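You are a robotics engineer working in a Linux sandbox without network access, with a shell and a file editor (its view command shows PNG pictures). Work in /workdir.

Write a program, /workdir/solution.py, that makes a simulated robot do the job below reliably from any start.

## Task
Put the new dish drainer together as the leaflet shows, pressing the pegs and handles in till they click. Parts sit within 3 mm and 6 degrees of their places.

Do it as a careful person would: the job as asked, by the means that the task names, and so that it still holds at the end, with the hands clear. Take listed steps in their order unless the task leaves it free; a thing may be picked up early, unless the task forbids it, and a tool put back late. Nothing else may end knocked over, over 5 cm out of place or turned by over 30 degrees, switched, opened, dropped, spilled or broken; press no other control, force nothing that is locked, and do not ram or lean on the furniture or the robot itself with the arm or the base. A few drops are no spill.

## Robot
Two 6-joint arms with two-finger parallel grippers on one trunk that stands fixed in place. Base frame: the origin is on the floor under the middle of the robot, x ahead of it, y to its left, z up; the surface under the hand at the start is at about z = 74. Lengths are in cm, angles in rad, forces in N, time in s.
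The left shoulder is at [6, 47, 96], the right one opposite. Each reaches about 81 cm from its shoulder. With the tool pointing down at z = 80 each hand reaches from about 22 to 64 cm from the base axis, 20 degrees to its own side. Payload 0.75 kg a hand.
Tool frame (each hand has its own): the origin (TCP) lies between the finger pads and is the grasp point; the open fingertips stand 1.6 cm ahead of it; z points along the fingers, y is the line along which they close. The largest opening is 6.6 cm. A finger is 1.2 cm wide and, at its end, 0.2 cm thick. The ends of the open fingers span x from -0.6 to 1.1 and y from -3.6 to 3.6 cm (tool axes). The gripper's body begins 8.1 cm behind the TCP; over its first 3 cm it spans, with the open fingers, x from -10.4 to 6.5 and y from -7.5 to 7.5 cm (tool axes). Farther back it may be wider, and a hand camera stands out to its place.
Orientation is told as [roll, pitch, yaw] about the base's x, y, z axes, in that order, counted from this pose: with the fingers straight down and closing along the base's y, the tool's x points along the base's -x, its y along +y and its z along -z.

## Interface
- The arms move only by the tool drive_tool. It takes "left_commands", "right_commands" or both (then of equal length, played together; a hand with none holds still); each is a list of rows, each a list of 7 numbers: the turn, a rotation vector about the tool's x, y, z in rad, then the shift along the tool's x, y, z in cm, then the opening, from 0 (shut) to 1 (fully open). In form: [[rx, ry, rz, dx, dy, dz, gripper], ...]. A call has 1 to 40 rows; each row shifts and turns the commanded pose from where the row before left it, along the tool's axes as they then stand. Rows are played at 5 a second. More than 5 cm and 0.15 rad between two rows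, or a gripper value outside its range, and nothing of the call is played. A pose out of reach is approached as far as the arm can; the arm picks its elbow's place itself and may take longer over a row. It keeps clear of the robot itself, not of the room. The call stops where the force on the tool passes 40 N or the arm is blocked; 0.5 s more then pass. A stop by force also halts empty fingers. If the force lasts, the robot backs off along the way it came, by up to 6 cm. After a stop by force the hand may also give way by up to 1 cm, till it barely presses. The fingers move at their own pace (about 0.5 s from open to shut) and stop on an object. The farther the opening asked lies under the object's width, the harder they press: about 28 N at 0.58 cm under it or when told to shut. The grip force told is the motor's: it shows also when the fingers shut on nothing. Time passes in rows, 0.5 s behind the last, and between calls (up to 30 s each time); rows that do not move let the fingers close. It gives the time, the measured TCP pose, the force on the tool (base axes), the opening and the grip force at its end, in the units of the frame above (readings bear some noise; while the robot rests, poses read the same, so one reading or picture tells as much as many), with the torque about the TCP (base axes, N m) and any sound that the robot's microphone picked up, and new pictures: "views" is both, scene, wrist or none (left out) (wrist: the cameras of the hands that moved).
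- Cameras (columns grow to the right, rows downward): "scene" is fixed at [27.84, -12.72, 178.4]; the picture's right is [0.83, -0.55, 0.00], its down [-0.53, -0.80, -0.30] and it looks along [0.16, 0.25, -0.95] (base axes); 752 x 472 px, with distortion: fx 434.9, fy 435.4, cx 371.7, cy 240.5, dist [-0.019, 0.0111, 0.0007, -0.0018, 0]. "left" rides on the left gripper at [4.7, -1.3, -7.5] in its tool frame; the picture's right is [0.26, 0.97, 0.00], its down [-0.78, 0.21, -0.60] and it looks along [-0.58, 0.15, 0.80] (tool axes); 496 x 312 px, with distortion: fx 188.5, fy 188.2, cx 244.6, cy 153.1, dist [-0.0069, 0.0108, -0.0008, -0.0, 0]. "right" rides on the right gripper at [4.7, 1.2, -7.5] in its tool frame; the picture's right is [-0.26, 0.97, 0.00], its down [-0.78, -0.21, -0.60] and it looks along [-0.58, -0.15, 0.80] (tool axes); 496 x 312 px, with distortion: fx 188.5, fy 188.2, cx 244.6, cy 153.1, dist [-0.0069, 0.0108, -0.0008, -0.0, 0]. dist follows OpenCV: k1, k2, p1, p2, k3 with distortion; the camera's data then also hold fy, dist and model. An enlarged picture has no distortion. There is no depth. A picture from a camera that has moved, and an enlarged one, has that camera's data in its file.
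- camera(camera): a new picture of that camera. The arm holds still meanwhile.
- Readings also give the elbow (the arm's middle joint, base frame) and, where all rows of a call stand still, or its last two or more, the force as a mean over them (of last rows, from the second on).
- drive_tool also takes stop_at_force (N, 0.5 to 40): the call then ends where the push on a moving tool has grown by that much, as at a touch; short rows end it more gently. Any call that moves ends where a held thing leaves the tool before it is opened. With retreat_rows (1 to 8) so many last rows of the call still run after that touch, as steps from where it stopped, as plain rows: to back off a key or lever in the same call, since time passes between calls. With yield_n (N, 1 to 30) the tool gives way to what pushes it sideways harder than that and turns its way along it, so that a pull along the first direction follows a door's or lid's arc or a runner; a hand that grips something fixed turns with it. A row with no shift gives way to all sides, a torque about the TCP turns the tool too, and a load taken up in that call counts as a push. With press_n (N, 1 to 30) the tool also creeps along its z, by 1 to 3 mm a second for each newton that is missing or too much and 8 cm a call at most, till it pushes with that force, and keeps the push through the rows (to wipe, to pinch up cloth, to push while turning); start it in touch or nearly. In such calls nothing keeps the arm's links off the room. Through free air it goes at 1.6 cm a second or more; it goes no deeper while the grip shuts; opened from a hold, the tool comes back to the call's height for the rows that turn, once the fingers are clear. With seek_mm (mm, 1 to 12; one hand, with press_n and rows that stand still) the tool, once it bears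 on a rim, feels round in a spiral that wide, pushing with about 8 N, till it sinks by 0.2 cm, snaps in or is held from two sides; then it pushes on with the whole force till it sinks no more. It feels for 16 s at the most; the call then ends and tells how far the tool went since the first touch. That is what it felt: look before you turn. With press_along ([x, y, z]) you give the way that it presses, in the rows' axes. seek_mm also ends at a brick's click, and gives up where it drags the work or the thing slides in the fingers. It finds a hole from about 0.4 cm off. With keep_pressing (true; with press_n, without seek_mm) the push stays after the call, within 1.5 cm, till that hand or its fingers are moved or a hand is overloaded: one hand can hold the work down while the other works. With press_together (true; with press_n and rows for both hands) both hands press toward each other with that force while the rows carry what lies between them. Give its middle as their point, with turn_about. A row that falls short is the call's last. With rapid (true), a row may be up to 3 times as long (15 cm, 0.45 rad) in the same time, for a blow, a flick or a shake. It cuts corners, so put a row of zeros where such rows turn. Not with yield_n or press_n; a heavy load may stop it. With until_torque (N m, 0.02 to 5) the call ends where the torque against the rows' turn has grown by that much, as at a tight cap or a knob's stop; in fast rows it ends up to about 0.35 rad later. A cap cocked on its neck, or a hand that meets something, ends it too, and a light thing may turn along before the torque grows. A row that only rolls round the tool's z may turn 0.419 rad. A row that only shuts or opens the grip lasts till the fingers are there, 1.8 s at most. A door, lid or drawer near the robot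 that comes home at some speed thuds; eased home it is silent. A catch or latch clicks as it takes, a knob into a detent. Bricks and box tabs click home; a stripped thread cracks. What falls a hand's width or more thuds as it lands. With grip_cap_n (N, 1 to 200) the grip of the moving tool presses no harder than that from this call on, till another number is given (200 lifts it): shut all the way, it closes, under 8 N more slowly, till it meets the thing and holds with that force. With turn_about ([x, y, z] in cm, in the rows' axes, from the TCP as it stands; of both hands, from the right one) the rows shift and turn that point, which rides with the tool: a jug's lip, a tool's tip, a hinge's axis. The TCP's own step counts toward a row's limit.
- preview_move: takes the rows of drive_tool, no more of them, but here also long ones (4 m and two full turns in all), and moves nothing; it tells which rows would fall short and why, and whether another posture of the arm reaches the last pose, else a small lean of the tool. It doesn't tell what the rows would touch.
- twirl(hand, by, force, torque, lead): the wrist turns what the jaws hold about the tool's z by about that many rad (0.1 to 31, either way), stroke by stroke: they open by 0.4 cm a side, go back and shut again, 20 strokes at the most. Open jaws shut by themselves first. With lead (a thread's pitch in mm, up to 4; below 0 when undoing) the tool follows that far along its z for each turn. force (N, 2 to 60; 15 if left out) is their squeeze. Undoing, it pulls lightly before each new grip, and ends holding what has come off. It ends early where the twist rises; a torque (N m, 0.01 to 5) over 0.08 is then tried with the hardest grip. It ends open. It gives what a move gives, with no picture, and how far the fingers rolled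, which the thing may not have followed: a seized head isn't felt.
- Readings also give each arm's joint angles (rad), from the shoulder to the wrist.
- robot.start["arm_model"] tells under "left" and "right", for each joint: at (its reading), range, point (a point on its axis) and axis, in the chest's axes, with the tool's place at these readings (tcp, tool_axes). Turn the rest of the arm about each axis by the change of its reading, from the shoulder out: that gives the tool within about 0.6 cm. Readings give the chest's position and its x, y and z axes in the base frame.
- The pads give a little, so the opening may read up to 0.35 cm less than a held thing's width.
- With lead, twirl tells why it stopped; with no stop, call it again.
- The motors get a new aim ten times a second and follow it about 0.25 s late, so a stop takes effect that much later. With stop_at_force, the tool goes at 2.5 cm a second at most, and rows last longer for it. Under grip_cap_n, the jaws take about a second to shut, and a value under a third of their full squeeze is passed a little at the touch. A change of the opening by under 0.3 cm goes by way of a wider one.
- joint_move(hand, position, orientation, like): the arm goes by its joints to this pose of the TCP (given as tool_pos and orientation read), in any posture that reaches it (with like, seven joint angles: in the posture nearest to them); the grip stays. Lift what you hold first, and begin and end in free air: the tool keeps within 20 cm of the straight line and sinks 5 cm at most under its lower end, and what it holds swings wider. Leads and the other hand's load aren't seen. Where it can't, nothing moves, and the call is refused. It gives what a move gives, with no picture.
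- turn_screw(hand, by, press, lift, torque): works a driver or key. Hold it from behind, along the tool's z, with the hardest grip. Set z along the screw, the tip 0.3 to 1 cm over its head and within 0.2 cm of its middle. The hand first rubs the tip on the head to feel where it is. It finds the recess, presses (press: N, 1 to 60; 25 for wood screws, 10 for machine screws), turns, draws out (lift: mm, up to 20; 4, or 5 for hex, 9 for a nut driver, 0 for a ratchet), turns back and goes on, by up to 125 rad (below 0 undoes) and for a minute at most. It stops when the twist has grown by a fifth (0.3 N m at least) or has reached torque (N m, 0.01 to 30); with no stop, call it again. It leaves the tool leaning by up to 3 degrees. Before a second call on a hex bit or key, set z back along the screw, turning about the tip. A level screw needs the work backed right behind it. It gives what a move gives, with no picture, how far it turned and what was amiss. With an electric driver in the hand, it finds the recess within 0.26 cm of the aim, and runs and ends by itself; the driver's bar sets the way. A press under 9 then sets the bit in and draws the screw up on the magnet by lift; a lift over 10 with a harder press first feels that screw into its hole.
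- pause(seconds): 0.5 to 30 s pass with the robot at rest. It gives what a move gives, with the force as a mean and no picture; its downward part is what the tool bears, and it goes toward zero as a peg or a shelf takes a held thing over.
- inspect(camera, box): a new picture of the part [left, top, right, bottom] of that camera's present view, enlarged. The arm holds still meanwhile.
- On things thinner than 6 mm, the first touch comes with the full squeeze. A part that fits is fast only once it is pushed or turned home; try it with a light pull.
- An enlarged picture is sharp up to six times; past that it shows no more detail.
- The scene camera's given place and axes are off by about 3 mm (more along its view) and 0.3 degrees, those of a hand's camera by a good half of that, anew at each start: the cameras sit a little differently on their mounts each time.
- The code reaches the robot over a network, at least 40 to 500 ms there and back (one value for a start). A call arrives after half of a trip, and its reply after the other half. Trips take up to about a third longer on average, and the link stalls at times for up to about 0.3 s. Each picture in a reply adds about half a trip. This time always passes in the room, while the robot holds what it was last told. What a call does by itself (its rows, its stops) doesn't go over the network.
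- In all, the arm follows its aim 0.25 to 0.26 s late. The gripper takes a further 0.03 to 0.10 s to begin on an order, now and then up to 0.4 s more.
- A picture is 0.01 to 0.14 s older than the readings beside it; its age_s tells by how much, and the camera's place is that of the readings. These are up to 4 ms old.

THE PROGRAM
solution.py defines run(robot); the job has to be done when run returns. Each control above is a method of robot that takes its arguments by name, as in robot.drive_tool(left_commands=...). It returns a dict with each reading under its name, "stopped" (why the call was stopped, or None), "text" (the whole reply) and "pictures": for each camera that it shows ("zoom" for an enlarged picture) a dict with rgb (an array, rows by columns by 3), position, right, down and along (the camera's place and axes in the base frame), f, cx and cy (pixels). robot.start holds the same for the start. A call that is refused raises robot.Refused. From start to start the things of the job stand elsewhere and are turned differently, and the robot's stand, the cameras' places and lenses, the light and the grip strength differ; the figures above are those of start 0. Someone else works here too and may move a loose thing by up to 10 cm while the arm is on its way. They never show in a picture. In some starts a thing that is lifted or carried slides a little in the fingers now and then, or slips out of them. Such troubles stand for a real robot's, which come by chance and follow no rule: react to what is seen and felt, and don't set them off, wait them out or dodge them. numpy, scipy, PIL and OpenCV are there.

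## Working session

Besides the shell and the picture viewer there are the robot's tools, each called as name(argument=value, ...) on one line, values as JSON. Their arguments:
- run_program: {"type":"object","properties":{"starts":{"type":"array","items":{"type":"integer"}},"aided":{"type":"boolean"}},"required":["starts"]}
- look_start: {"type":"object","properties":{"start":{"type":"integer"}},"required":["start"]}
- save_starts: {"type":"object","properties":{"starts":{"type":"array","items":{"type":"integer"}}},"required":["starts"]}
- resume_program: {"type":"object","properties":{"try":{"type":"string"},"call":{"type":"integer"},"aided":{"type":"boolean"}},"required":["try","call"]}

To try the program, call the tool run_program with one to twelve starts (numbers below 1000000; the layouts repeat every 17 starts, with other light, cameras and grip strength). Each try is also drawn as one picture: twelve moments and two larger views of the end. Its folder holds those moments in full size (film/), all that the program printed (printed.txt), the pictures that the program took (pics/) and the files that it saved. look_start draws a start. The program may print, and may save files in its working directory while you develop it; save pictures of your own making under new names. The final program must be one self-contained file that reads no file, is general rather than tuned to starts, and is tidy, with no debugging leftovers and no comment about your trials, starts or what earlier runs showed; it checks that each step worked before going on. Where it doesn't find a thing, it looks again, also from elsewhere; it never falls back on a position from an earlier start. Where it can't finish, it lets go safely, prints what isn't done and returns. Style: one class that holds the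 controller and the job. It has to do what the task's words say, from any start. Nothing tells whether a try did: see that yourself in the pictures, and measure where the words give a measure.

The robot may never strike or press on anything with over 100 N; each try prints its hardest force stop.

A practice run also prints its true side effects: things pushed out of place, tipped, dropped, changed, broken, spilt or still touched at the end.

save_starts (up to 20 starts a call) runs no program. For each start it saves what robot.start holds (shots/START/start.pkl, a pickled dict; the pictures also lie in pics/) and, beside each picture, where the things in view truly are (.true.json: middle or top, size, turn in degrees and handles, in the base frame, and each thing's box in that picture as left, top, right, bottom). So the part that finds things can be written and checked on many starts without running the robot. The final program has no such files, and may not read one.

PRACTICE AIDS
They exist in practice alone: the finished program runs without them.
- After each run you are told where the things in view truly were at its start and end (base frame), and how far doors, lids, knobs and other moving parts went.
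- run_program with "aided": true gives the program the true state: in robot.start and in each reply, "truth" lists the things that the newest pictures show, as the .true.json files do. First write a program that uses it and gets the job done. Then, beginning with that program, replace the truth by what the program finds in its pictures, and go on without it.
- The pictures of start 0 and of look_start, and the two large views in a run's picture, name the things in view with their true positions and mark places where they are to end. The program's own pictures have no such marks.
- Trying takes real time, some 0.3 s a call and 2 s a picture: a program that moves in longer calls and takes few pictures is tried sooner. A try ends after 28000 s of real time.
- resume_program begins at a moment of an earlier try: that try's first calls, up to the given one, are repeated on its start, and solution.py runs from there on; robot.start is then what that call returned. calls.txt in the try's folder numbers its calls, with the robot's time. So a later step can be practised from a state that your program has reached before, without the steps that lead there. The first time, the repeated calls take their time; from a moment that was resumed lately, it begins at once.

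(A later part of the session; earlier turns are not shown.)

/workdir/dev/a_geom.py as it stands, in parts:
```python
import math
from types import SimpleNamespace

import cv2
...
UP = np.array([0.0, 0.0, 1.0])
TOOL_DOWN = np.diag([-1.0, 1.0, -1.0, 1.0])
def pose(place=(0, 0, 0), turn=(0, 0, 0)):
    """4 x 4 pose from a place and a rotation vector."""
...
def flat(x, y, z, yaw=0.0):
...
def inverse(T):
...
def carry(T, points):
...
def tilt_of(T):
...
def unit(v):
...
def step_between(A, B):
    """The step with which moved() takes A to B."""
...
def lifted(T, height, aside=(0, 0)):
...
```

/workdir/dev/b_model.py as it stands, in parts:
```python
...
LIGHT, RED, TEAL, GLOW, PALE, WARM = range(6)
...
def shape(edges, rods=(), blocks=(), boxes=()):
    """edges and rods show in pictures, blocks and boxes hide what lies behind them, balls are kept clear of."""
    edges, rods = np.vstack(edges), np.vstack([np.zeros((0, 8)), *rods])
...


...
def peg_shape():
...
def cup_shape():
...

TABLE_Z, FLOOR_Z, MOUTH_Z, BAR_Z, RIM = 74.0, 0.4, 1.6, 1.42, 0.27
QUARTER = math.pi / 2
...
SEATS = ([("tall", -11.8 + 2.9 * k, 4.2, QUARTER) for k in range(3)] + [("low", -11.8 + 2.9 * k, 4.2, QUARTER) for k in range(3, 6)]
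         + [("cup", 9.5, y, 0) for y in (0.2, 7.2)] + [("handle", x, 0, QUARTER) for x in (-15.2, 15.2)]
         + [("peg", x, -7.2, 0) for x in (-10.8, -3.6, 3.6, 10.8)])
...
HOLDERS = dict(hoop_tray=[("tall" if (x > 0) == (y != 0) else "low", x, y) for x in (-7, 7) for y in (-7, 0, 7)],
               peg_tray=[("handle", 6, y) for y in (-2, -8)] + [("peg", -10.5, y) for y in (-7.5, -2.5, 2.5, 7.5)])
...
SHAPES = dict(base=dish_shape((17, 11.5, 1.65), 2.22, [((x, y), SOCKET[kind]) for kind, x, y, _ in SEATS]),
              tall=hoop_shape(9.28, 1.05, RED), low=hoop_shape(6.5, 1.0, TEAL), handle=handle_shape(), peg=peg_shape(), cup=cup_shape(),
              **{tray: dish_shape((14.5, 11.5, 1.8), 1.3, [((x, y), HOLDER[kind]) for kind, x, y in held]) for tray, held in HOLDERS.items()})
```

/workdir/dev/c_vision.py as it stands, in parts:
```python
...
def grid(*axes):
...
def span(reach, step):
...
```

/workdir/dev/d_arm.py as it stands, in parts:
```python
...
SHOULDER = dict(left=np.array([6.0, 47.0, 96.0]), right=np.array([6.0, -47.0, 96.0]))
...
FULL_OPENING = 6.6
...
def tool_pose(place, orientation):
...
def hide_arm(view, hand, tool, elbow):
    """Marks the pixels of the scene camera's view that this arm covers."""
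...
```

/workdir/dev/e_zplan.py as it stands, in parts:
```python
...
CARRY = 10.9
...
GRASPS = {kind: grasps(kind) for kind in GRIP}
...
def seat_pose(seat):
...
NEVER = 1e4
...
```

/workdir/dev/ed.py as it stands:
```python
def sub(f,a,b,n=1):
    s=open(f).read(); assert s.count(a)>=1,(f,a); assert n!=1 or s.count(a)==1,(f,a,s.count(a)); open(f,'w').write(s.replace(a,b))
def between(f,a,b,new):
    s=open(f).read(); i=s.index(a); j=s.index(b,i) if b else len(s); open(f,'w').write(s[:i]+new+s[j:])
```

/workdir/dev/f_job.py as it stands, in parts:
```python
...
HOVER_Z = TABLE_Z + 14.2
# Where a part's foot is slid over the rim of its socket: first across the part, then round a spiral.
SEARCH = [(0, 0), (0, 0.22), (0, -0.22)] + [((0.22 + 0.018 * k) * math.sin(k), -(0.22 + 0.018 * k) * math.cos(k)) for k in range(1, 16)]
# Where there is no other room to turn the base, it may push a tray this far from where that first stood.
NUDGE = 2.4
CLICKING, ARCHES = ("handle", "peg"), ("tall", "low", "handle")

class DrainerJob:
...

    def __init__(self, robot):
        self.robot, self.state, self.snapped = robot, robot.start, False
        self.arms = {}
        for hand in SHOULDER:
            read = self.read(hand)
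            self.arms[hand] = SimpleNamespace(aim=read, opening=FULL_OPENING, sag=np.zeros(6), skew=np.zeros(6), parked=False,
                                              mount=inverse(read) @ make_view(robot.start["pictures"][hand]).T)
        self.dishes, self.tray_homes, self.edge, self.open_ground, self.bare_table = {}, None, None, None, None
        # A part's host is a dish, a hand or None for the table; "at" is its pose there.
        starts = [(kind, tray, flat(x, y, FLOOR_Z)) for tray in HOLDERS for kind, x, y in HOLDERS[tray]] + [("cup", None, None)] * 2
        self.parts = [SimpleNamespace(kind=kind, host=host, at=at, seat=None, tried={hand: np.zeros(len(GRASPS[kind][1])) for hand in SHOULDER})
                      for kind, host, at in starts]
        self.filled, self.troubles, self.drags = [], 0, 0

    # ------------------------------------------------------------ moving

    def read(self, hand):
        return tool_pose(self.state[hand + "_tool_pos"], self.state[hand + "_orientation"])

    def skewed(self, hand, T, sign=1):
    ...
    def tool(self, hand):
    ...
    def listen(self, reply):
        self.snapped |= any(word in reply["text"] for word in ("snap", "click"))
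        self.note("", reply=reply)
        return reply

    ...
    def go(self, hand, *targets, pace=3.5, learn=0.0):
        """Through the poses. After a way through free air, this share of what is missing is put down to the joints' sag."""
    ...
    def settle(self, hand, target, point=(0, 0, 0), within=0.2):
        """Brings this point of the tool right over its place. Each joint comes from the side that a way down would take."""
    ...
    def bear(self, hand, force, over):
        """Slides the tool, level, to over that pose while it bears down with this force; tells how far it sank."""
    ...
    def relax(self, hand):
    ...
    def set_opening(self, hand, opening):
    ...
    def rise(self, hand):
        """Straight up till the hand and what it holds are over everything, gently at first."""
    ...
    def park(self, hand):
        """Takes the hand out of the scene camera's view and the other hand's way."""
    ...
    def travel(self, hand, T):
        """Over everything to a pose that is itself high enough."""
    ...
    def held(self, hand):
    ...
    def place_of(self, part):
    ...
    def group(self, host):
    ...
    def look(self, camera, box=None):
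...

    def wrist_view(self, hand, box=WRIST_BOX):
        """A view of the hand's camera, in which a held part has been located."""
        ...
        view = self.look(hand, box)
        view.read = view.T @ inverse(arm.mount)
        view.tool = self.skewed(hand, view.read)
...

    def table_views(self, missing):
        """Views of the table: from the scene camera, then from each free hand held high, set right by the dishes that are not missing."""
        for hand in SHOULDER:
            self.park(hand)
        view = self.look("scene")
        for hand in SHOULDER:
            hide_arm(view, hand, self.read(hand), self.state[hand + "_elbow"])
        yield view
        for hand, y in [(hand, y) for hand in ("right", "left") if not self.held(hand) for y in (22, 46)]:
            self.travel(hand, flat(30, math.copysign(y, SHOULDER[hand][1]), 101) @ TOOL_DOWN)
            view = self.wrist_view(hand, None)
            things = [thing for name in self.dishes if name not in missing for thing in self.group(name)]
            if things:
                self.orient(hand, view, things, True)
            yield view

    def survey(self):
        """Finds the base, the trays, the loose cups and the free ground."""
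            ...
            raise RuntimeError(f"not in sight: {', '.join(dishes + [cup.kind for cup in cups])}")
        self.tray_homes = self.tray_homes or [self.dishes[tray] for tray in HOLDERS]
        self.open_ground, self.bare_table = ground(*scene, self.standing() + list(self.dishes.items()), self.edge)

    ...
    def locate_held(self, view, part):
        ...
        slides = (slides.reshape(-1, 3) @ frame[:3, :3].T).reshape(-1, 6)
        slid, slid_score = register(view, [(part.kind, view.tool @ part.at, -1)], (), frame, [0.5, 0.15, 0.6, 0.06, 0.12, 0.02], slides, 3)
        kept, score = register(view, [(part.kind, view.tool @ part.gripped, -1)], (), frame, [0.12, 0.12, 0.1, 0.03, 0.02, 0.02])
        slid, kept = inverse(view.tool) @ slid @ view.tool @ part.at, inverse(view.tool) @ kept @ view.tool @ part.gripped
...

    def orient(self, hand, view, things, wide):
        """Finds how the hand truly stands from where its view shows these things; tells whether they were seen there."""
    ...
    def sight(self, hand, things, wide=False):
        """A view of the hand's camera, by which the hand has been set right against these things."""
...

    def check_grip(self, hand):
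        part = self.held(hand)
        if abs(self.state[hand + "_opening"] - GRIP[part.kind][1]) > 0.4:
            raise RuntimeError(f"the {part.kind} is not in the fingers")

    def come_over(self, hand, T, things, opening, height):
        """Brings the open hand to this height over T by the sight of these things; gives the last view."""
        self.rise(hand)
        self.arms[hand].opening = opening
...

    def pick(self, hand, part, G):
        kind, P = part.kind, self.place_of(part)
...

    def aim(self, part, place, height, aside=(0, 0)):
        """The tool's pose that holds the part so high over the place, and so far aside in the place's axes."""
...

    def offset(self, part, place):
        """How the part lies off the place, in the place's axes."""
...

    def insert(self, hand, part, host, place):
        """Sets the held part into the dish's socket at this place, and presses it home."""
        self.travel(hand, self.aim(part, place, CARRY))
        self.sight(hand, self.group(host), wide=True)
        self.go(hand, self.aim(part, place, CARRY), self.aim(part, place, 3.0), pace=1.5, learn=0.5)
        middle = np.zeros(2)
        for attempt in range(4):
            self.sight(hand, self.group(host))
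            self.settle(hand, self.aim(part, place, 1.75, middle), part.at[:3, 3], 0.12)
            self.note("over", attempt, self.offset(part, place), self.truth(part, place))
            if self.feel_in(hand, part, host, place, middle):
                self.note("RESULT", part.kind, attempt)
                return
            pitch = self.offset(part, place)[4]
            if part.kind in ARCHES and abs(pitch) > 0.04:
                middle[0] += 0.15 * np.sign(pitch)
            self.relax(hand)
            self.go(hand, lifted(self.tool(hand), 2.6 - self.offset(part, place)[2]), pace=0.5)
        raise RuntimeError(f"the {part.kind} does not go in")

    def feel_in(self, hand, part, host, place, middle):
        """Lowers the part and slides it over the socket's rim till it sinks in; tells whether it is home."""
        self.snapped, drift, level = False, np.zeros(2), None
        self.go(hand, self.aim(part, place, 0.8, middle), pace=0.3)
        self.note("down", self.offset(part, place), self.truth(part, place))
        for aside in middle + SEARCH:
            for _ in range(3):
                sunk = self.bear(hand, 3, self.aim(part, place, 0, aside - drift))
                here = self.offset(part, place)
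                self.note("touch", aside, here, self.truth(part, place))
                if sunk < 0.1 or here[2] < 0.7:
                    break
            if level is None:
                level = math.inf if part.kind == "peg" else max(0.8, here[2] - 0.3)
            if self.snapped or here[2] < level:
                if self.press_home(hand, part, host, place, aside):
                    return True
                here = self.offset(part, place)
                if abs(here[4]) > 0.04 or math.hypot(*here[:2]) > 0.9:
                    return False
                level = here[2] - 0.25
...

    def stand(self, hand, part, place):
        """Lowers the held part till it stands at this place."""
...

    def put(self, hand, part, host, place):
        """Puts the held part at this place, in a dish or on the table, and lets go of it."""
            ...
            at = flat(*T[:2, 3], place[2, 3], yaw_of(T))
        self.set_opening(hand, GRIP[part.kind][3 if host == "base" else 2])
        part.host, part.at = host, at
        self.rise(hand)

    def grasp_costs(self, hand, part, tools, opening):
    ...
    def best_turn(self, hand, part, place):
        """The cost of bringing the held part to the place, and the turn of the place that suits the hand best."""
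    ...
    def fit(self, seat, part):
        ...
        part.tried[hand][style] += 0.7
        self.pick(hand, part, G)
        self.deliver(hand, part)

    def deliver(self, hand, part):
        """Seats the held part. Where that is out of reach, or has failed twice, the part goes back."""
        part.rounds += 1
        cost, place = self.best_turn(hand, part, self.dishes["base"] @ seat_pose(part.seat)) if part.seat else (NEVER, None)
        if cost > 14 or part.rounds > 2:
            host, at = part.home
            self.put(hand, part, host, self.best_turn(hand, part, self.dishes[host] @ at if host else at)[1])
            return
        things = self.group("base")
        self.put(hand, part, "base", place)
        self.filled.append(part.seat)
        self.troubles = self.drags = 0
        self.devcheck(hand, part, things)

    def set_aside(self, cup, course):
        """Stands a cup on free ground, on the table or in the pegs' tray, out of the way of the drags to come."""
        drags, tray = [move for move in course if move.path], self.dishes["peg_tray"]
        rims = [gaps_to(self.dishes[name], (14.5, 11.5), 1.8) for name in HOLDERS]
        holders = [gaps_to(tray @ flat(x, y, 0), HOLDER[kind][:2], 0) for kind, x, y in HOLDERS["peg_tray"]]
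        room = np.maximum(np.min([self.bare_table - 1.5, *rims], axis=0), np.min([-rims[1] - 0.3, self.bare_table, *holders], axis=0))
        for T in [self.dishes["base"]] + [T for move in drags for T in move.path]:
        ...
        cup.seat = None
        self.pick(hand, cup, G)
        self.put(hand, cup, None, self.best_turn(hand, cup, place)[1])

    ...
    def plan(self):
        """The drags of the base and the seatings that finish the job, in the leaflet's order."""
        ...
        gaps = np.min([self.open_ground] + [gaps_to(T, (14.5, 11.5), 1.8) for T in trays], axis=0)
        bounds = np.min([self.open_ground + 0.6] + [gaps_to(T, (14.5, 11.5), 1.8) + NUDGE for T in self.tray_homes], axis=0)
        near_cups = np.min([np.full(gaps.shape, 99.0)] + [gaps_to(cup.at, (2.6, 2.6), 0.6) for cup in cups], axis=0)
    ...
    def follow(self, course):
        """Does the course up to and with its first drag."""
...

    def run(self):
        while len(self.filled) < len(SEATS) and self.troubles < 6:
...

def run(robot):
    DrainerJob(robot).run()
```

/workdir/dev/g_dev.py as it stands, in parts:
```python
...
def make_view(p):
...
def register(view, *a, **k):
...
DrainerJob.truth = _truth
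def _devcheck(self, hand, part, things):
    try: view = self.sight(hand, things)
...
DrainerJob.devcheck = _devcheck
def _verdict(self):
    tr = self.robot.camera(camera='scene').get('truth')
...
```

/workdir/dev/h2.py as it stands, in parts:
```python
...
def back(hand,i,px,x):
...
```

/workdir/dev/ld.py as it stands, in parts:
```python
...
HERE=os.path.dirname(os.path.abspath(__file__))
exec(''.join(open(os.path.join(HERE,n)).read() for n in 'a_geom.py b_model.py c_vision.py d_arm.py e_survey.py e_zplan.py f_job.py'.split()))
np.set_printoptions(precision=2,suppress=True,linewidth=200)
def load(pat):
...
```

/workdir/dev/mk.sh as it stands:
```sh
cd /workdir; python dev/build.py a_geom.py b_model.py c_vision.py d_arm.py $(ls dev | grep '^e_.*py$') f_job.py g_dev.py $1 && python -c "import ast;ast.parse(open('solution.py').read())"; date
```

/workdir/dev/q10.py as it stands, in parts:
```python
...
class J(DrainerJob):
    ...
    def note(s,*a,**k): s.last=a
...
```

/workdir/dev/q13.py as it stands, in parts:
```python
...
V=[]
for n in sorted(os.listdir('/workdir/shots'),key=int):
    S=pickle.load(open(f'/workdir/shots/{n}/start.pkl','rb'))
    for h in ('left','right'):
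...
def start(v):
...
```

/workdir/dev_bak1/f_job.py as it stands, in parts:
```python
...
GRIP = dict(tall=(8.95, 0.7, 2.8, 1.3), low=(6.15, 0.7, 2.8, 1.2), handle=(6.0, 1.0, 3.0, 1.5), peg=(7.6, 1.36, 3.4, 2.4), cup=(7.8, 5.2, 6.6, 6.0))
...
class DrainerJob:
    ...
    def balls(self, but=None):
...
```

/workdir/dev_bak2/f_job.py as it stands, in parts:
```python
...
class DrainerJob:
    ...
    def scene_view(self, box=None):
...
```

```bash
cd /workdir/dev; cat > e2.py <<'EOF'
from ed import *
sub('b_model.py','''TABLE_Z, FLOOR_Z, MOUTH_Z''','''def fingers_shape():
    """The outline of the wide open fingers near their tips as the hand's camera sees it, in the tool's axes."""
    lines = [((1.32, 4.73, -1.0), (0.79, 3.59, 1.65), (1, 0.3, 0.5), 14), ((0.79, 3.3, 1.65), (-0.15, 3.3, 1.65), (0, 0, 1), 6),
             ((-0.15, 3.3, 1.65), (-1.83, 3.75, -3.0), (-1, 0, 0.3), 20)]
    rows = []
    for *vectors, count in lines:
        for a, b, out in np.array([vectors, vectors]) * [[[1, 1, 1]], [[1, -1, 1]]]:
            rows += [np.r_[a + s * (b - a), unit(b - a), -UP, -UP, out, out, 1, 0, 0, -1, GLOW] for s in np.linspace(0.1, 0.9, count)]
    return shape([np.array(rows)])


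TABLE_Z, FLOOR_Z, MOUTH_Z''')
sub('b_model.py','peg=peg_shape(), cup=cup_shape(),','peg=peg_shape(), cup=cup_shape(), fingers=fingers_shape(),')
sub('a_geom.py','import math\n','import math\nimport re\n')
f='f_job.py'
sub(f,'''# Where there is no other room''','''# How many of these points are tried. A handle would swing in the fingers, so it is lifted and set down anew instead.
FEELS = dict(tall=7, low=7, cup=len(SEARCH), handle=1, peg=len(SEARCH))
# Where there is no other room''')
between(f,'    def __init__(self, robot):','    # ------------------------------------------------------------ moving','''    def __init__(self, robot):
        self.robot, self.state, self.clicked = robot, robot.start, False
        self.arms = {}
        for hand in SHOULDER:
            read = self.read(hand)
            mount = inverse(read) @ make_view(robot.start["pictures"][hand]).T
            self.arms[hand] = SimpleNamespace(aim=read, opening=FULL_OPENING, sag=np.zeros(6), skew=np.zeros(6), parked=False, told_mount=mount, mount=mount)
        self.dishes, self.tray_homes, self.edge, self.open_ground, self.bare_table = {}, {}, None, None, None
        # A part's host is a dish, a hand or None for the table; "at" is its pose there.
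        starts = [(kind, tray, flat(x, y, FLOOR_Z)) for tray in HOLDERS for kind, x, y in HOLDERS[tray]] + [("cup", None, None)] * 2
        self.parts = [SimpleNamespace(kind=kind, host=host, at=at, seat=None, askew=False, tried={hand: np.zeros(len(GRASPS[kind][1])) for hand in SHOULDER})
                      for kind, host, at in starts]
        self.troubles = self.drags = 0

    @property
    def filled(self):
        return [part.seat for part in self.parts if part.host == "base"]

''')
sub(f,'''        self.snapped |= any(word in reply["text"] for word in ("snap", "click"))
''','''        """Keeps track of the catch of the part in work: it snaps as it takes and pops as it lets go."""
        for sound in re.findall("snap|click|pop", reply["text"]):
            self.clicked = sound != "pop"
''')
sub(f,'view.read = view.T @ inverse(arm.mount)','view.read = view.T @ inverse(arm.told_mount)')
sub(f,'''    def wrist_view(self, hand''','''    def scene_view(self):
        view = self.look("scene")
        for hand in SHOULDER:
            hide_arm(view, hand, self.read(hand), self.state[hand + "_elbow"])
        return view

    def find_mount(self, hand):
        """Finds where the hand's camera truly sits from where it sees the open fingers."""
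        arm, view = self.arms[hand], self.look(hand)
        view.T = arm.told_mount
        steps = grid(span(0.5, 0.1), span(0.5, 0.1), span(0.7, 0.1), [0], [0], [0])
        E, score = register(view, [("fingers", np.eye(4), -9)], (), pose(view.T[:3, 3]), [0.2, 0.2, 0.3, 0.003, 0.003, 0.003], steps, 2)
        self.note("mount", hand, score, E[:3, 3])
        if score > 0.55:
            arm.mount = inverse(E) @ view.T

    def wrist_view(self, hand''')
between(f,'    def table_views(self','    def survey(self)','''    def table_views(self, missing):
        """Views of the table: first with the arms aside, then with each free hand held high, set right by the dishes that are not missing."""
        for hand in SHOULDER:
            self.park(hand)
        yield self.scene_view()
        for hand, (x, y) in [(hand, spot) for spot in LOOKOUTS for hand in ("right", "left") if not self.held(hand)]:
            self.travel(hand, flat(x, math.copysign(y, SHOULDER[hand][1]), 101) @ TOOL_DOWN)
            yield self.scene_view()
            view = self.wrist_view(hand, None)
            things = [thing for name in self.dishes if name not in missing for thing in self.group(name)]
            if things:
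                self.orient(hand, view, things, True)
            yield view

''')
sub(f,'''# Where a part's foot is slid''','''# From these places, on its own side, a hand looks for what the scene camera does not show.
LOOKOUTS = [(24, 44), (24, 16), (40, 30)]
# Where a part's foot is slid''')
sub(f,'''        self.tray_homes = self.tray_homes or [self.dishes[tray] for tray in HOLDERS]
''','''        for tray in HOLDERS:
            if tray not in self.tray_homes or math.dist(self.tray_homes[tray][:2, 3], self.dishes[tray][:2, 3]) > 2 * NUDGE:
                self.tray_homes[tray] = self.dishes[tray]
''')
sub(f,'for T in self.tray_homes]','for T in self.tray_homes.values()]')
sub(f,'''        slid, slid_score = register(view, [(part.kind, view.tool @ part.at, -1)]''','''        sunk = TABLE_Z + MOUTH_Z - (view.tool @ part.at)[2, 3] - 0.3
        slid, slid_score = register(view, [(part.kind, view.tool @ part.at, sunk)]''')
sub(f,'view.tool @ part.gripped, -1)]','view.tool @ part.gripped, sunk)]')
between(f,'    def check_grip(self','    def come_over(self','''    def check_grip(self, hand):
        """A part that has left the fingers is looked for where it came from."""
        part = self.held(hand)
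        if self.state[hand + "_opening"] < GRIP[part.kind][1] / 2:
            part.host, part.at = part.home
            raise RuntimeError(f"the {part.kind} has slipped out of the fingers")

''')
between(f,'    def pick(self','    def aim(self','''    def gape(self, part, host):
        return GRIP[part.kind][3 if host == "base" else 2]

    def grasp(self, hand, part, G):
        """Shuts the hand on the part, with the tool at G in the part's frame."""
        kind, P, opening = part.kind, self.place_of(part), self.gape(part, part.host)
        clear = SHAPES[kind].balls[:, 2].max() - GRIP[kind][0] + 1.3
        view = self.come_over(hand, P @ G, self.group(part.host) if part.host else [(kind, P, 0.8)], opening, clear + 1.4)
        if part.host:
            E, score = register(view, [(kind, P, 1.15)], (), P, [0.1, 0.1, 0.02, 0.02, 0.02, 0.02])
            self.note("part", score, step_between(P, E @ P))
            if score < 0.3:
                raise RuntimeError(f"the {kind} is not where it should stand")
            P = E @ P
        self.settle(hand, lifted(P @ G, clear + 0.8), within=0.3)
        self.settle(hand, P @ G)
        at = inverse(self.tool(hand)) @ P
        width = self.set_opening(hand, 0)
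        self.note("grip", width, self.state[hand + "_grip_force"])
        if abs(width - GRIP[kind][1]) > 0.4:
            self.set_opening(hand, opening)
            raise RuntimeError(f"the fingers missed the {kind}")
        at[1, 3] -= carry(at, GRIP[kind][0] * UP)[1]
        if part.host != "base":
            part.home, part.rounds, self.clicked = (part.host, part.at), 0, False
        part.host, part.at, part.gripped, part.pressed = hand, at, at, False

''')
between(f,'    def insert(self','    def stand(self','''    def insert(self, hand, part, host, place):
        """Sets the held part into the dish's socket at this place, and presses it home."""
        if self.ease(hand, part, place):
            return
        self.travel(hand, self.aim(part, place, CARRY))
        self.sight(hand, self.group(host), wide=True)
        self.go(hand, self.aim(part, place, CARRY), self.aim(part, place, 3.0), pace=1.5, learn=0.5)
        lead = np.zeros(2)
        for attempt in range(8 if FEELS[part.kind] == 1 else 4):
            middle = lead + 0.6 * np.array(SEARCH[max(0, attempt - 1)]) * (FEELS[part.kind] == 1)
            self.sight(hand, self.group(host))
            self.settle(hand, self.aim(part, place, 1.75, middle), part.at[:3, 3], 0.12)
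            if FEELS[part.kind] == 1:
                self.sight(hand, self.group(host))
                if math.dist(self.offset(part, place)[:2], middle) > 0.14:
                    self.settle(hand, self.aim(part, place, 1.75, middle), part.at[:3, 3], 0.12)
            self.note("over", attempt, self.offset(part, place), self.truth(part, place))
            if self.feel_in(hand, part, host, place, middle):
                self.note("RESULT", part.kind, attempt)
                return
            pitch = self.offset(part, place)[4]
            if part.kind in ARCHES and abs(pitch) > 0.07:
                lead[0] += 0.12 * np.sign(pitch)
            self.relax(hand)
            self.go(hand, lifted(self.tool(hand), 2.8 - self.offset(part, place)[2]), pace=0.5)
        raise RuntimeError(f"the {part.kind} does not go in")

    def feel_in(self, hand, part, host, place, middle):
        """Lowers the part and slides it over the socket's rim till it sinks in; tells whether it is home."""
        drift, level = np.zeros(2), None
        self.go(hand, self.aim(part, place, 0.8, middle), pace=0.3)
        self.note("down", self.offset(part, place), self.truth(part, place))
        for aside in middle + SEARCH[:FEELS[part.kind]]:
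            for _ in range(3):
                sunk = self.bear(hand, 3, self.aim(part, place, 0, aside - drift))
                here = self.offset(part, place)
                self.note("touch", aside, here, self.truth(part, place))
                if sunk < 0.1 or here[2] < 0.7:
                    break
            if part.kind == "handle" and not self.clicked:
                self.sight(hand, self.group(host))
                here = self.offset(part, place)
                self.note("touching", here, self.truth(part, place))
                if abs(here[4]) > 0.1:
                    return False
            if level is None:
                level = math.inf if part.kind == "peg" else max(0.8, here[2] - 0.3)
            if self.clicked or here[2] < level:
                if self.press_home(hand, part, host, place, aside):
                    return True
                here = self.offset(part, place)
                if abs(here[4]) > 0.07 or math.hypot(*here[:2]) > 0.9:
                    return False
                level = here[2] - 0.25
            drift = np.clip(drift + 0.5 * (here[:2] - aside), -0.3, 0.3)
        return False

    def press_home(self, hand, part, host, place, aside):
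        """Presses the part down; tells whether it has clicked or, if it is one that doesn't, is seen to sit on the socket's floor."""
        clicks = part.kind in CLICKING and host == "base"
        height = self.offset(part, place)[2]
        if not clicks and height > 0.2:
            self.go(hand, self.aim(part, place, max(-0.1, height - 0.6), aside), pace=0.25)
        for force in (6, 9, 12, 15, 18) if clicks else (4, 6, 8):
            sunk = self.bear(hand, force, self.aim(part, place, 0, aside))
            here = self.offset(part, place)
            self.note("push", force, here, self.truth(part, place))
            if self.ease(hand, part, place):
                return True
            if math.hypot(*here[:2]) > 0.9 or (not clicks and here[2] < 0.25 and sunk < 0.15) or (force > 8 and here[2] > 0.9):
                break
        self.relax(hand)
        part.pressed = True
        self.sight(hand, self.group(host))
        here = self.offset(part, place)
        self.note("seated", here, self.truth(part, place))
        return not clicks and here[2] < 0.4 and math.hypot(*here[:2]) < 0.6 and abs(here[4]) < 0.07

    def ease(self, hand, part, place):
        """Sets a part that has clicked upright under a light push; tells whether its catch holds."""
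        for _ in range(2):
            if self.clicked:
                self.bear(hand, 3, self.aim(part, place, 0))
                self.note("eased", self.offset(part, place), self.truth(part, place))
        return self.clicked

''')
sub(f,'''        self.set_opening(hand, GRIP[part.kind][3 if host == "base" else 2])
        part.host, part.at = host, at
        self.rise(hand)
''','''        self.set_opening(hand, self.gape(part, host))
        part.host, part.at = host, at
        self.rise(hand)

    def sits(self, hand, part, place):
        """Looks whether the part that was let go stands in its socket as it should; if not, notes how it stands."""
        view, things = self.sight(hand, self.group("base")), [(part.kind, place, 1.15)]
        steps = grid([0], [0], [0.6, 1.2], span(0.12, 0.12), span(0.12, 0.12), [0])
        steps = (steps.reshape(-1, 3) @ place[:3, :3].T).reshape(-1, 6)
        E, score = register(view, things, (), place, [0.1, 0.1, 0.1, 0.06, 0.06, 0.03])
        raised, raised_score = register(view, things, (), place, [0.2, 0.2, 0.6, 0.08, 0.08, 0.03], steps)
        found = (raised if raised_score > score + 0.15 else E) @ place
        self.note("CHECK", part.kind, score, step_between(np.eye(4), inverse(place) @ found), raised_score, self.truth(part, place), view=view)
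        part.askew = (max(score, raised_score) < 0.3 or found[2, 3] - place[2, 3] > 0.45 or tilt_of(found) > (0.05 if part.kind == "peg" else 0.08)
                      or (part.kind in CLICKING and not self.clicked))
        if part.askew:
            part.at = inverse(self.dishes["base"]) @ found
        return not part.askew
''')
sub(f,'''        self.pick(hand, part, G)
        self.deliver''','''        self.grasp(hand, part, G)
        self.deliver''')
sub(f,'self.pick(hand, cup, G)','self.grasp(hand, cup, G)')
between(f,'    def deliver(self','    def set_aside(self','''    def deliver(self, hand, part):
        """Seats the held part, and again if it then stands askew. Where the seat is out of reach, or has failed twice, the part goes back."""
        part.rounds += 1
        cost, place = self.best_turn(hand, part, self.dishes["base"] @ seat_pose(part.seat)) if part.seat else (NEVER, None)
        if cost > 14 or part.rounds > 2:
            self.put(hand, part, part.home[0], self.home_of(hand, part))
            return
        self.put(hand, part, "base", place)
        self.troubles = self.drags = 0
        for repair in range(3):
            if self.sits(hand, part, place) or repair == 2:
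                break
            self.grasp(hand, part, inverse(part.gripped))
            self.put(hand, part, "base", place)

    def home_of(self, hand, part):
        host, at = part.home
        return self.best_turn(hand, part, self.dishes[host] @ at if host else at)[1]

''')
between(f,'    def run(self):','def run(robot)','''    def advance(self):
        """Looks the table over and goes on with the job."""
        self.survey()
        loaded = [hand for hand in SHOULDER if self.held(hand)]
        for hand in loaded:
            self.check_grip(hand)
            self.deliver(hand, self.held(hand))
        if not loaded:
            self.follow(self.plan())

    def withdraw(self, hand):
        """Stands what the hand still holds where it came from, and takes the hand clear."""
        part = self.held(hand)
        if part:
            self.put(hand, part, None, self.home_of(hand, part))
        self.park(hand)

    def attempt(self, step, *arguments):
        """Tells whether the step worked out."""
        try:
            step(*arguments)
            return True
        except (RuntimeError, self.robot.Refused) as trouble:
            print(trouble)
            self.note("TROUBLE", str(trouble))
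            self.troubles += 1
            return False

    def run(self):
        for hand in SHOULDER:
            self.attempt(self.find_mount, hand)
        while len(self.filled) < len(SEATS) and self.troubles < 6:
            self.attempt(self.advance)
        for hand in sorted(SHOULDER, key=lambda hand: not self.held(hand)):
            if not self.attempt(self.withdraw, hand):
                self.attempt(self.withdraw, hand)
        undone = [f"a {NAMES[part.kind]} is not in its socket" for part in self.parts if part.host != "base" or part.askew]
        print("Not done: " + "; ".join(undone) if undone else "The drainer is put together.")
        self.note("END", len(self.filled), self.verdict())


''')
sub(f,'CLICKING, ARCHES =','NAMES = dict(tall="tall hoop", low="low hoop", cup="cup", handle="handle", peg="peg")\nCLICKING, ARCHES =')
between('g_dev.py','def _devcheck','def _verdict','')
EOF
python e2.py; grep -n "snapped\|self.pick\|devcheck" *.py | grep -v "^x\|^e[12]"; sh mk.sh; cat > q14.py <<'EOF'
from ld import *
V=[]
for n in sorted(os.listdir('/workdir/shots'),key=int):
    S=pickle.load(open(f'/workdir/shots/{n}/start.pkl','rb'))
    for h in ('left','right'):
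        p=dict(S['pictures'][h]); K=np.array([[p['f'],0,p['cx']],[0,p['fy'],p['cy']],[0,0,1]]); K2=K.copy(); K2[1,1]=p['f']
        p['rgb']=cv2.undistort(p['rgb'],K,np.array(p['dist'],float),None,K2)
        view=make_view(p); T=tool_pose(S[h+'_tool_pos'],S[h+'_orientation']); view.T=inverse(T)@view.T
        steps = grid(span(0.5, 0.1), span(0.5, 0.1), span(0.7, 0.1), [0], [0], [0])
        E, score = register(view, [("fingers", np.eye(4), -9)], (), pose(view.T[:3, 3]), [0.2, 0.2, 0.3, 0.003, 0.003, 0.003], steps, 2)
        V.append([score,*((inverse(E)@view.T)[:3,3]-[4.7,-1.25 if h=='left' else 1.25,-7.5])])
print(np.array(V).T)
EOF
python q14.py
```

```text
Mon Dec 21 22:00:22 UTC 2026
[[ 0.87  0.97  0.8   0.95  0.94  0.88  0.94  0.87  0.92  0.97  0.91  0.89  0.98  0.92  0.91  0.93  0.96  0.88  0.87  0.94  0.88  0.88  0.88  0.91  0.75  0.87  0.93  0.93  0.91  0.87  0.89  0.91
   0.95  0.96]
 [-0.13  0.3  -0.13  0.19  0.03  0.23 -0.2   0.14  0.19 -0.14  0.11 -0.28  0.14  0.16 -0.11 -0.08  0.02 -0.16 -0.07 -0.03 -0.08  0.02  0.18  0.07 -0.14  0.05 -0.11  0.11  0.12 -0.1  -0.23  0.06
  -0.29 -0.04]
 [ 0.06 -0.   -0.01  0.32  0.14  0.11  0.15  0.02 -0.02 -0.01  0.17 -0.08 -0.23 -0.09 -0.03 -0.13  0.17 -0.13  0.24 -0.12  0.18  0.28  0.    0.12  0.02  0.29 -0.08  0.02  0.12  0.12  0.14 -0.03
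   0.12 -0.05]
 [-0.02 -0.32 -0.   -0.31 -0.07  0.02  0.2  -0.19 -0.02  0.07 -0.2   0.11 -0.3   0.26  0.19  0.02 -0.16  0.31  0.13  0.19  0.11 -0.22  0.   -0.19  0.17 -0.11  0.17 -0.08 -0.13  0.52  0.24  0.09
   0.02 -0.29]]
```

```bash
cd /workdir; ls; ls dev; wc -l dev/[a-g]_*.py solution.py; df -h /workdir | tail -1
```

```text
a.png
b.png
dev
dev_bak1
dev_bak2
dev_bak3
dev_bak4
m0.png
m1.png
m2.png
pics
runs
shots
solution.py
start0
D.json
a_geom.py
b1.py
b_model.py
b_model_param.py
build.py
c_vision.py
cal0.py
cal1.py
cal2.py
d_arm.py
e1.py
e2.py
e_survey.py
e_zplan.py
ed.py
f_job.py
g_dev.py
h1.py
h2.py
h3.py
h4.py
hfit.pkl
ld.py
lg.sh
mk.sh
mot.py
o1.txt
o2.txt
p1.py
p2.py
p3.py
p4.py
q1.py
q10.py
q11.py
q12.py
q13.py
q14.py
q2.py
q3.py
q4.py
q5.py
q6.py
q7.py
q8.py
q9.py
rect.py
s1.py
s2.py
s3.py
seg.py
sheet.py
st.py
st2.py
t1.py
t2.py
t3.py
t4.py
top.py
util.py
vc.py
vs.py
x1.py
x2.py
x3.py
x4.py
x5.py
x6.py
x7.py
    78 dev/a_geom.py
   159 dev/b_model.py
   158 dev/b_model_param.py
   274 dev/c_vision.py
   123 dev/d_arm.py
   105 dev/e_survey.py
   191 dev/e_zplan.py
   719 dev/f_job.py
    80 dev/g_dev.py
  1729 solution.py
  3616 total
/dev/vda        252G  2.3G   79G   3% /
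```

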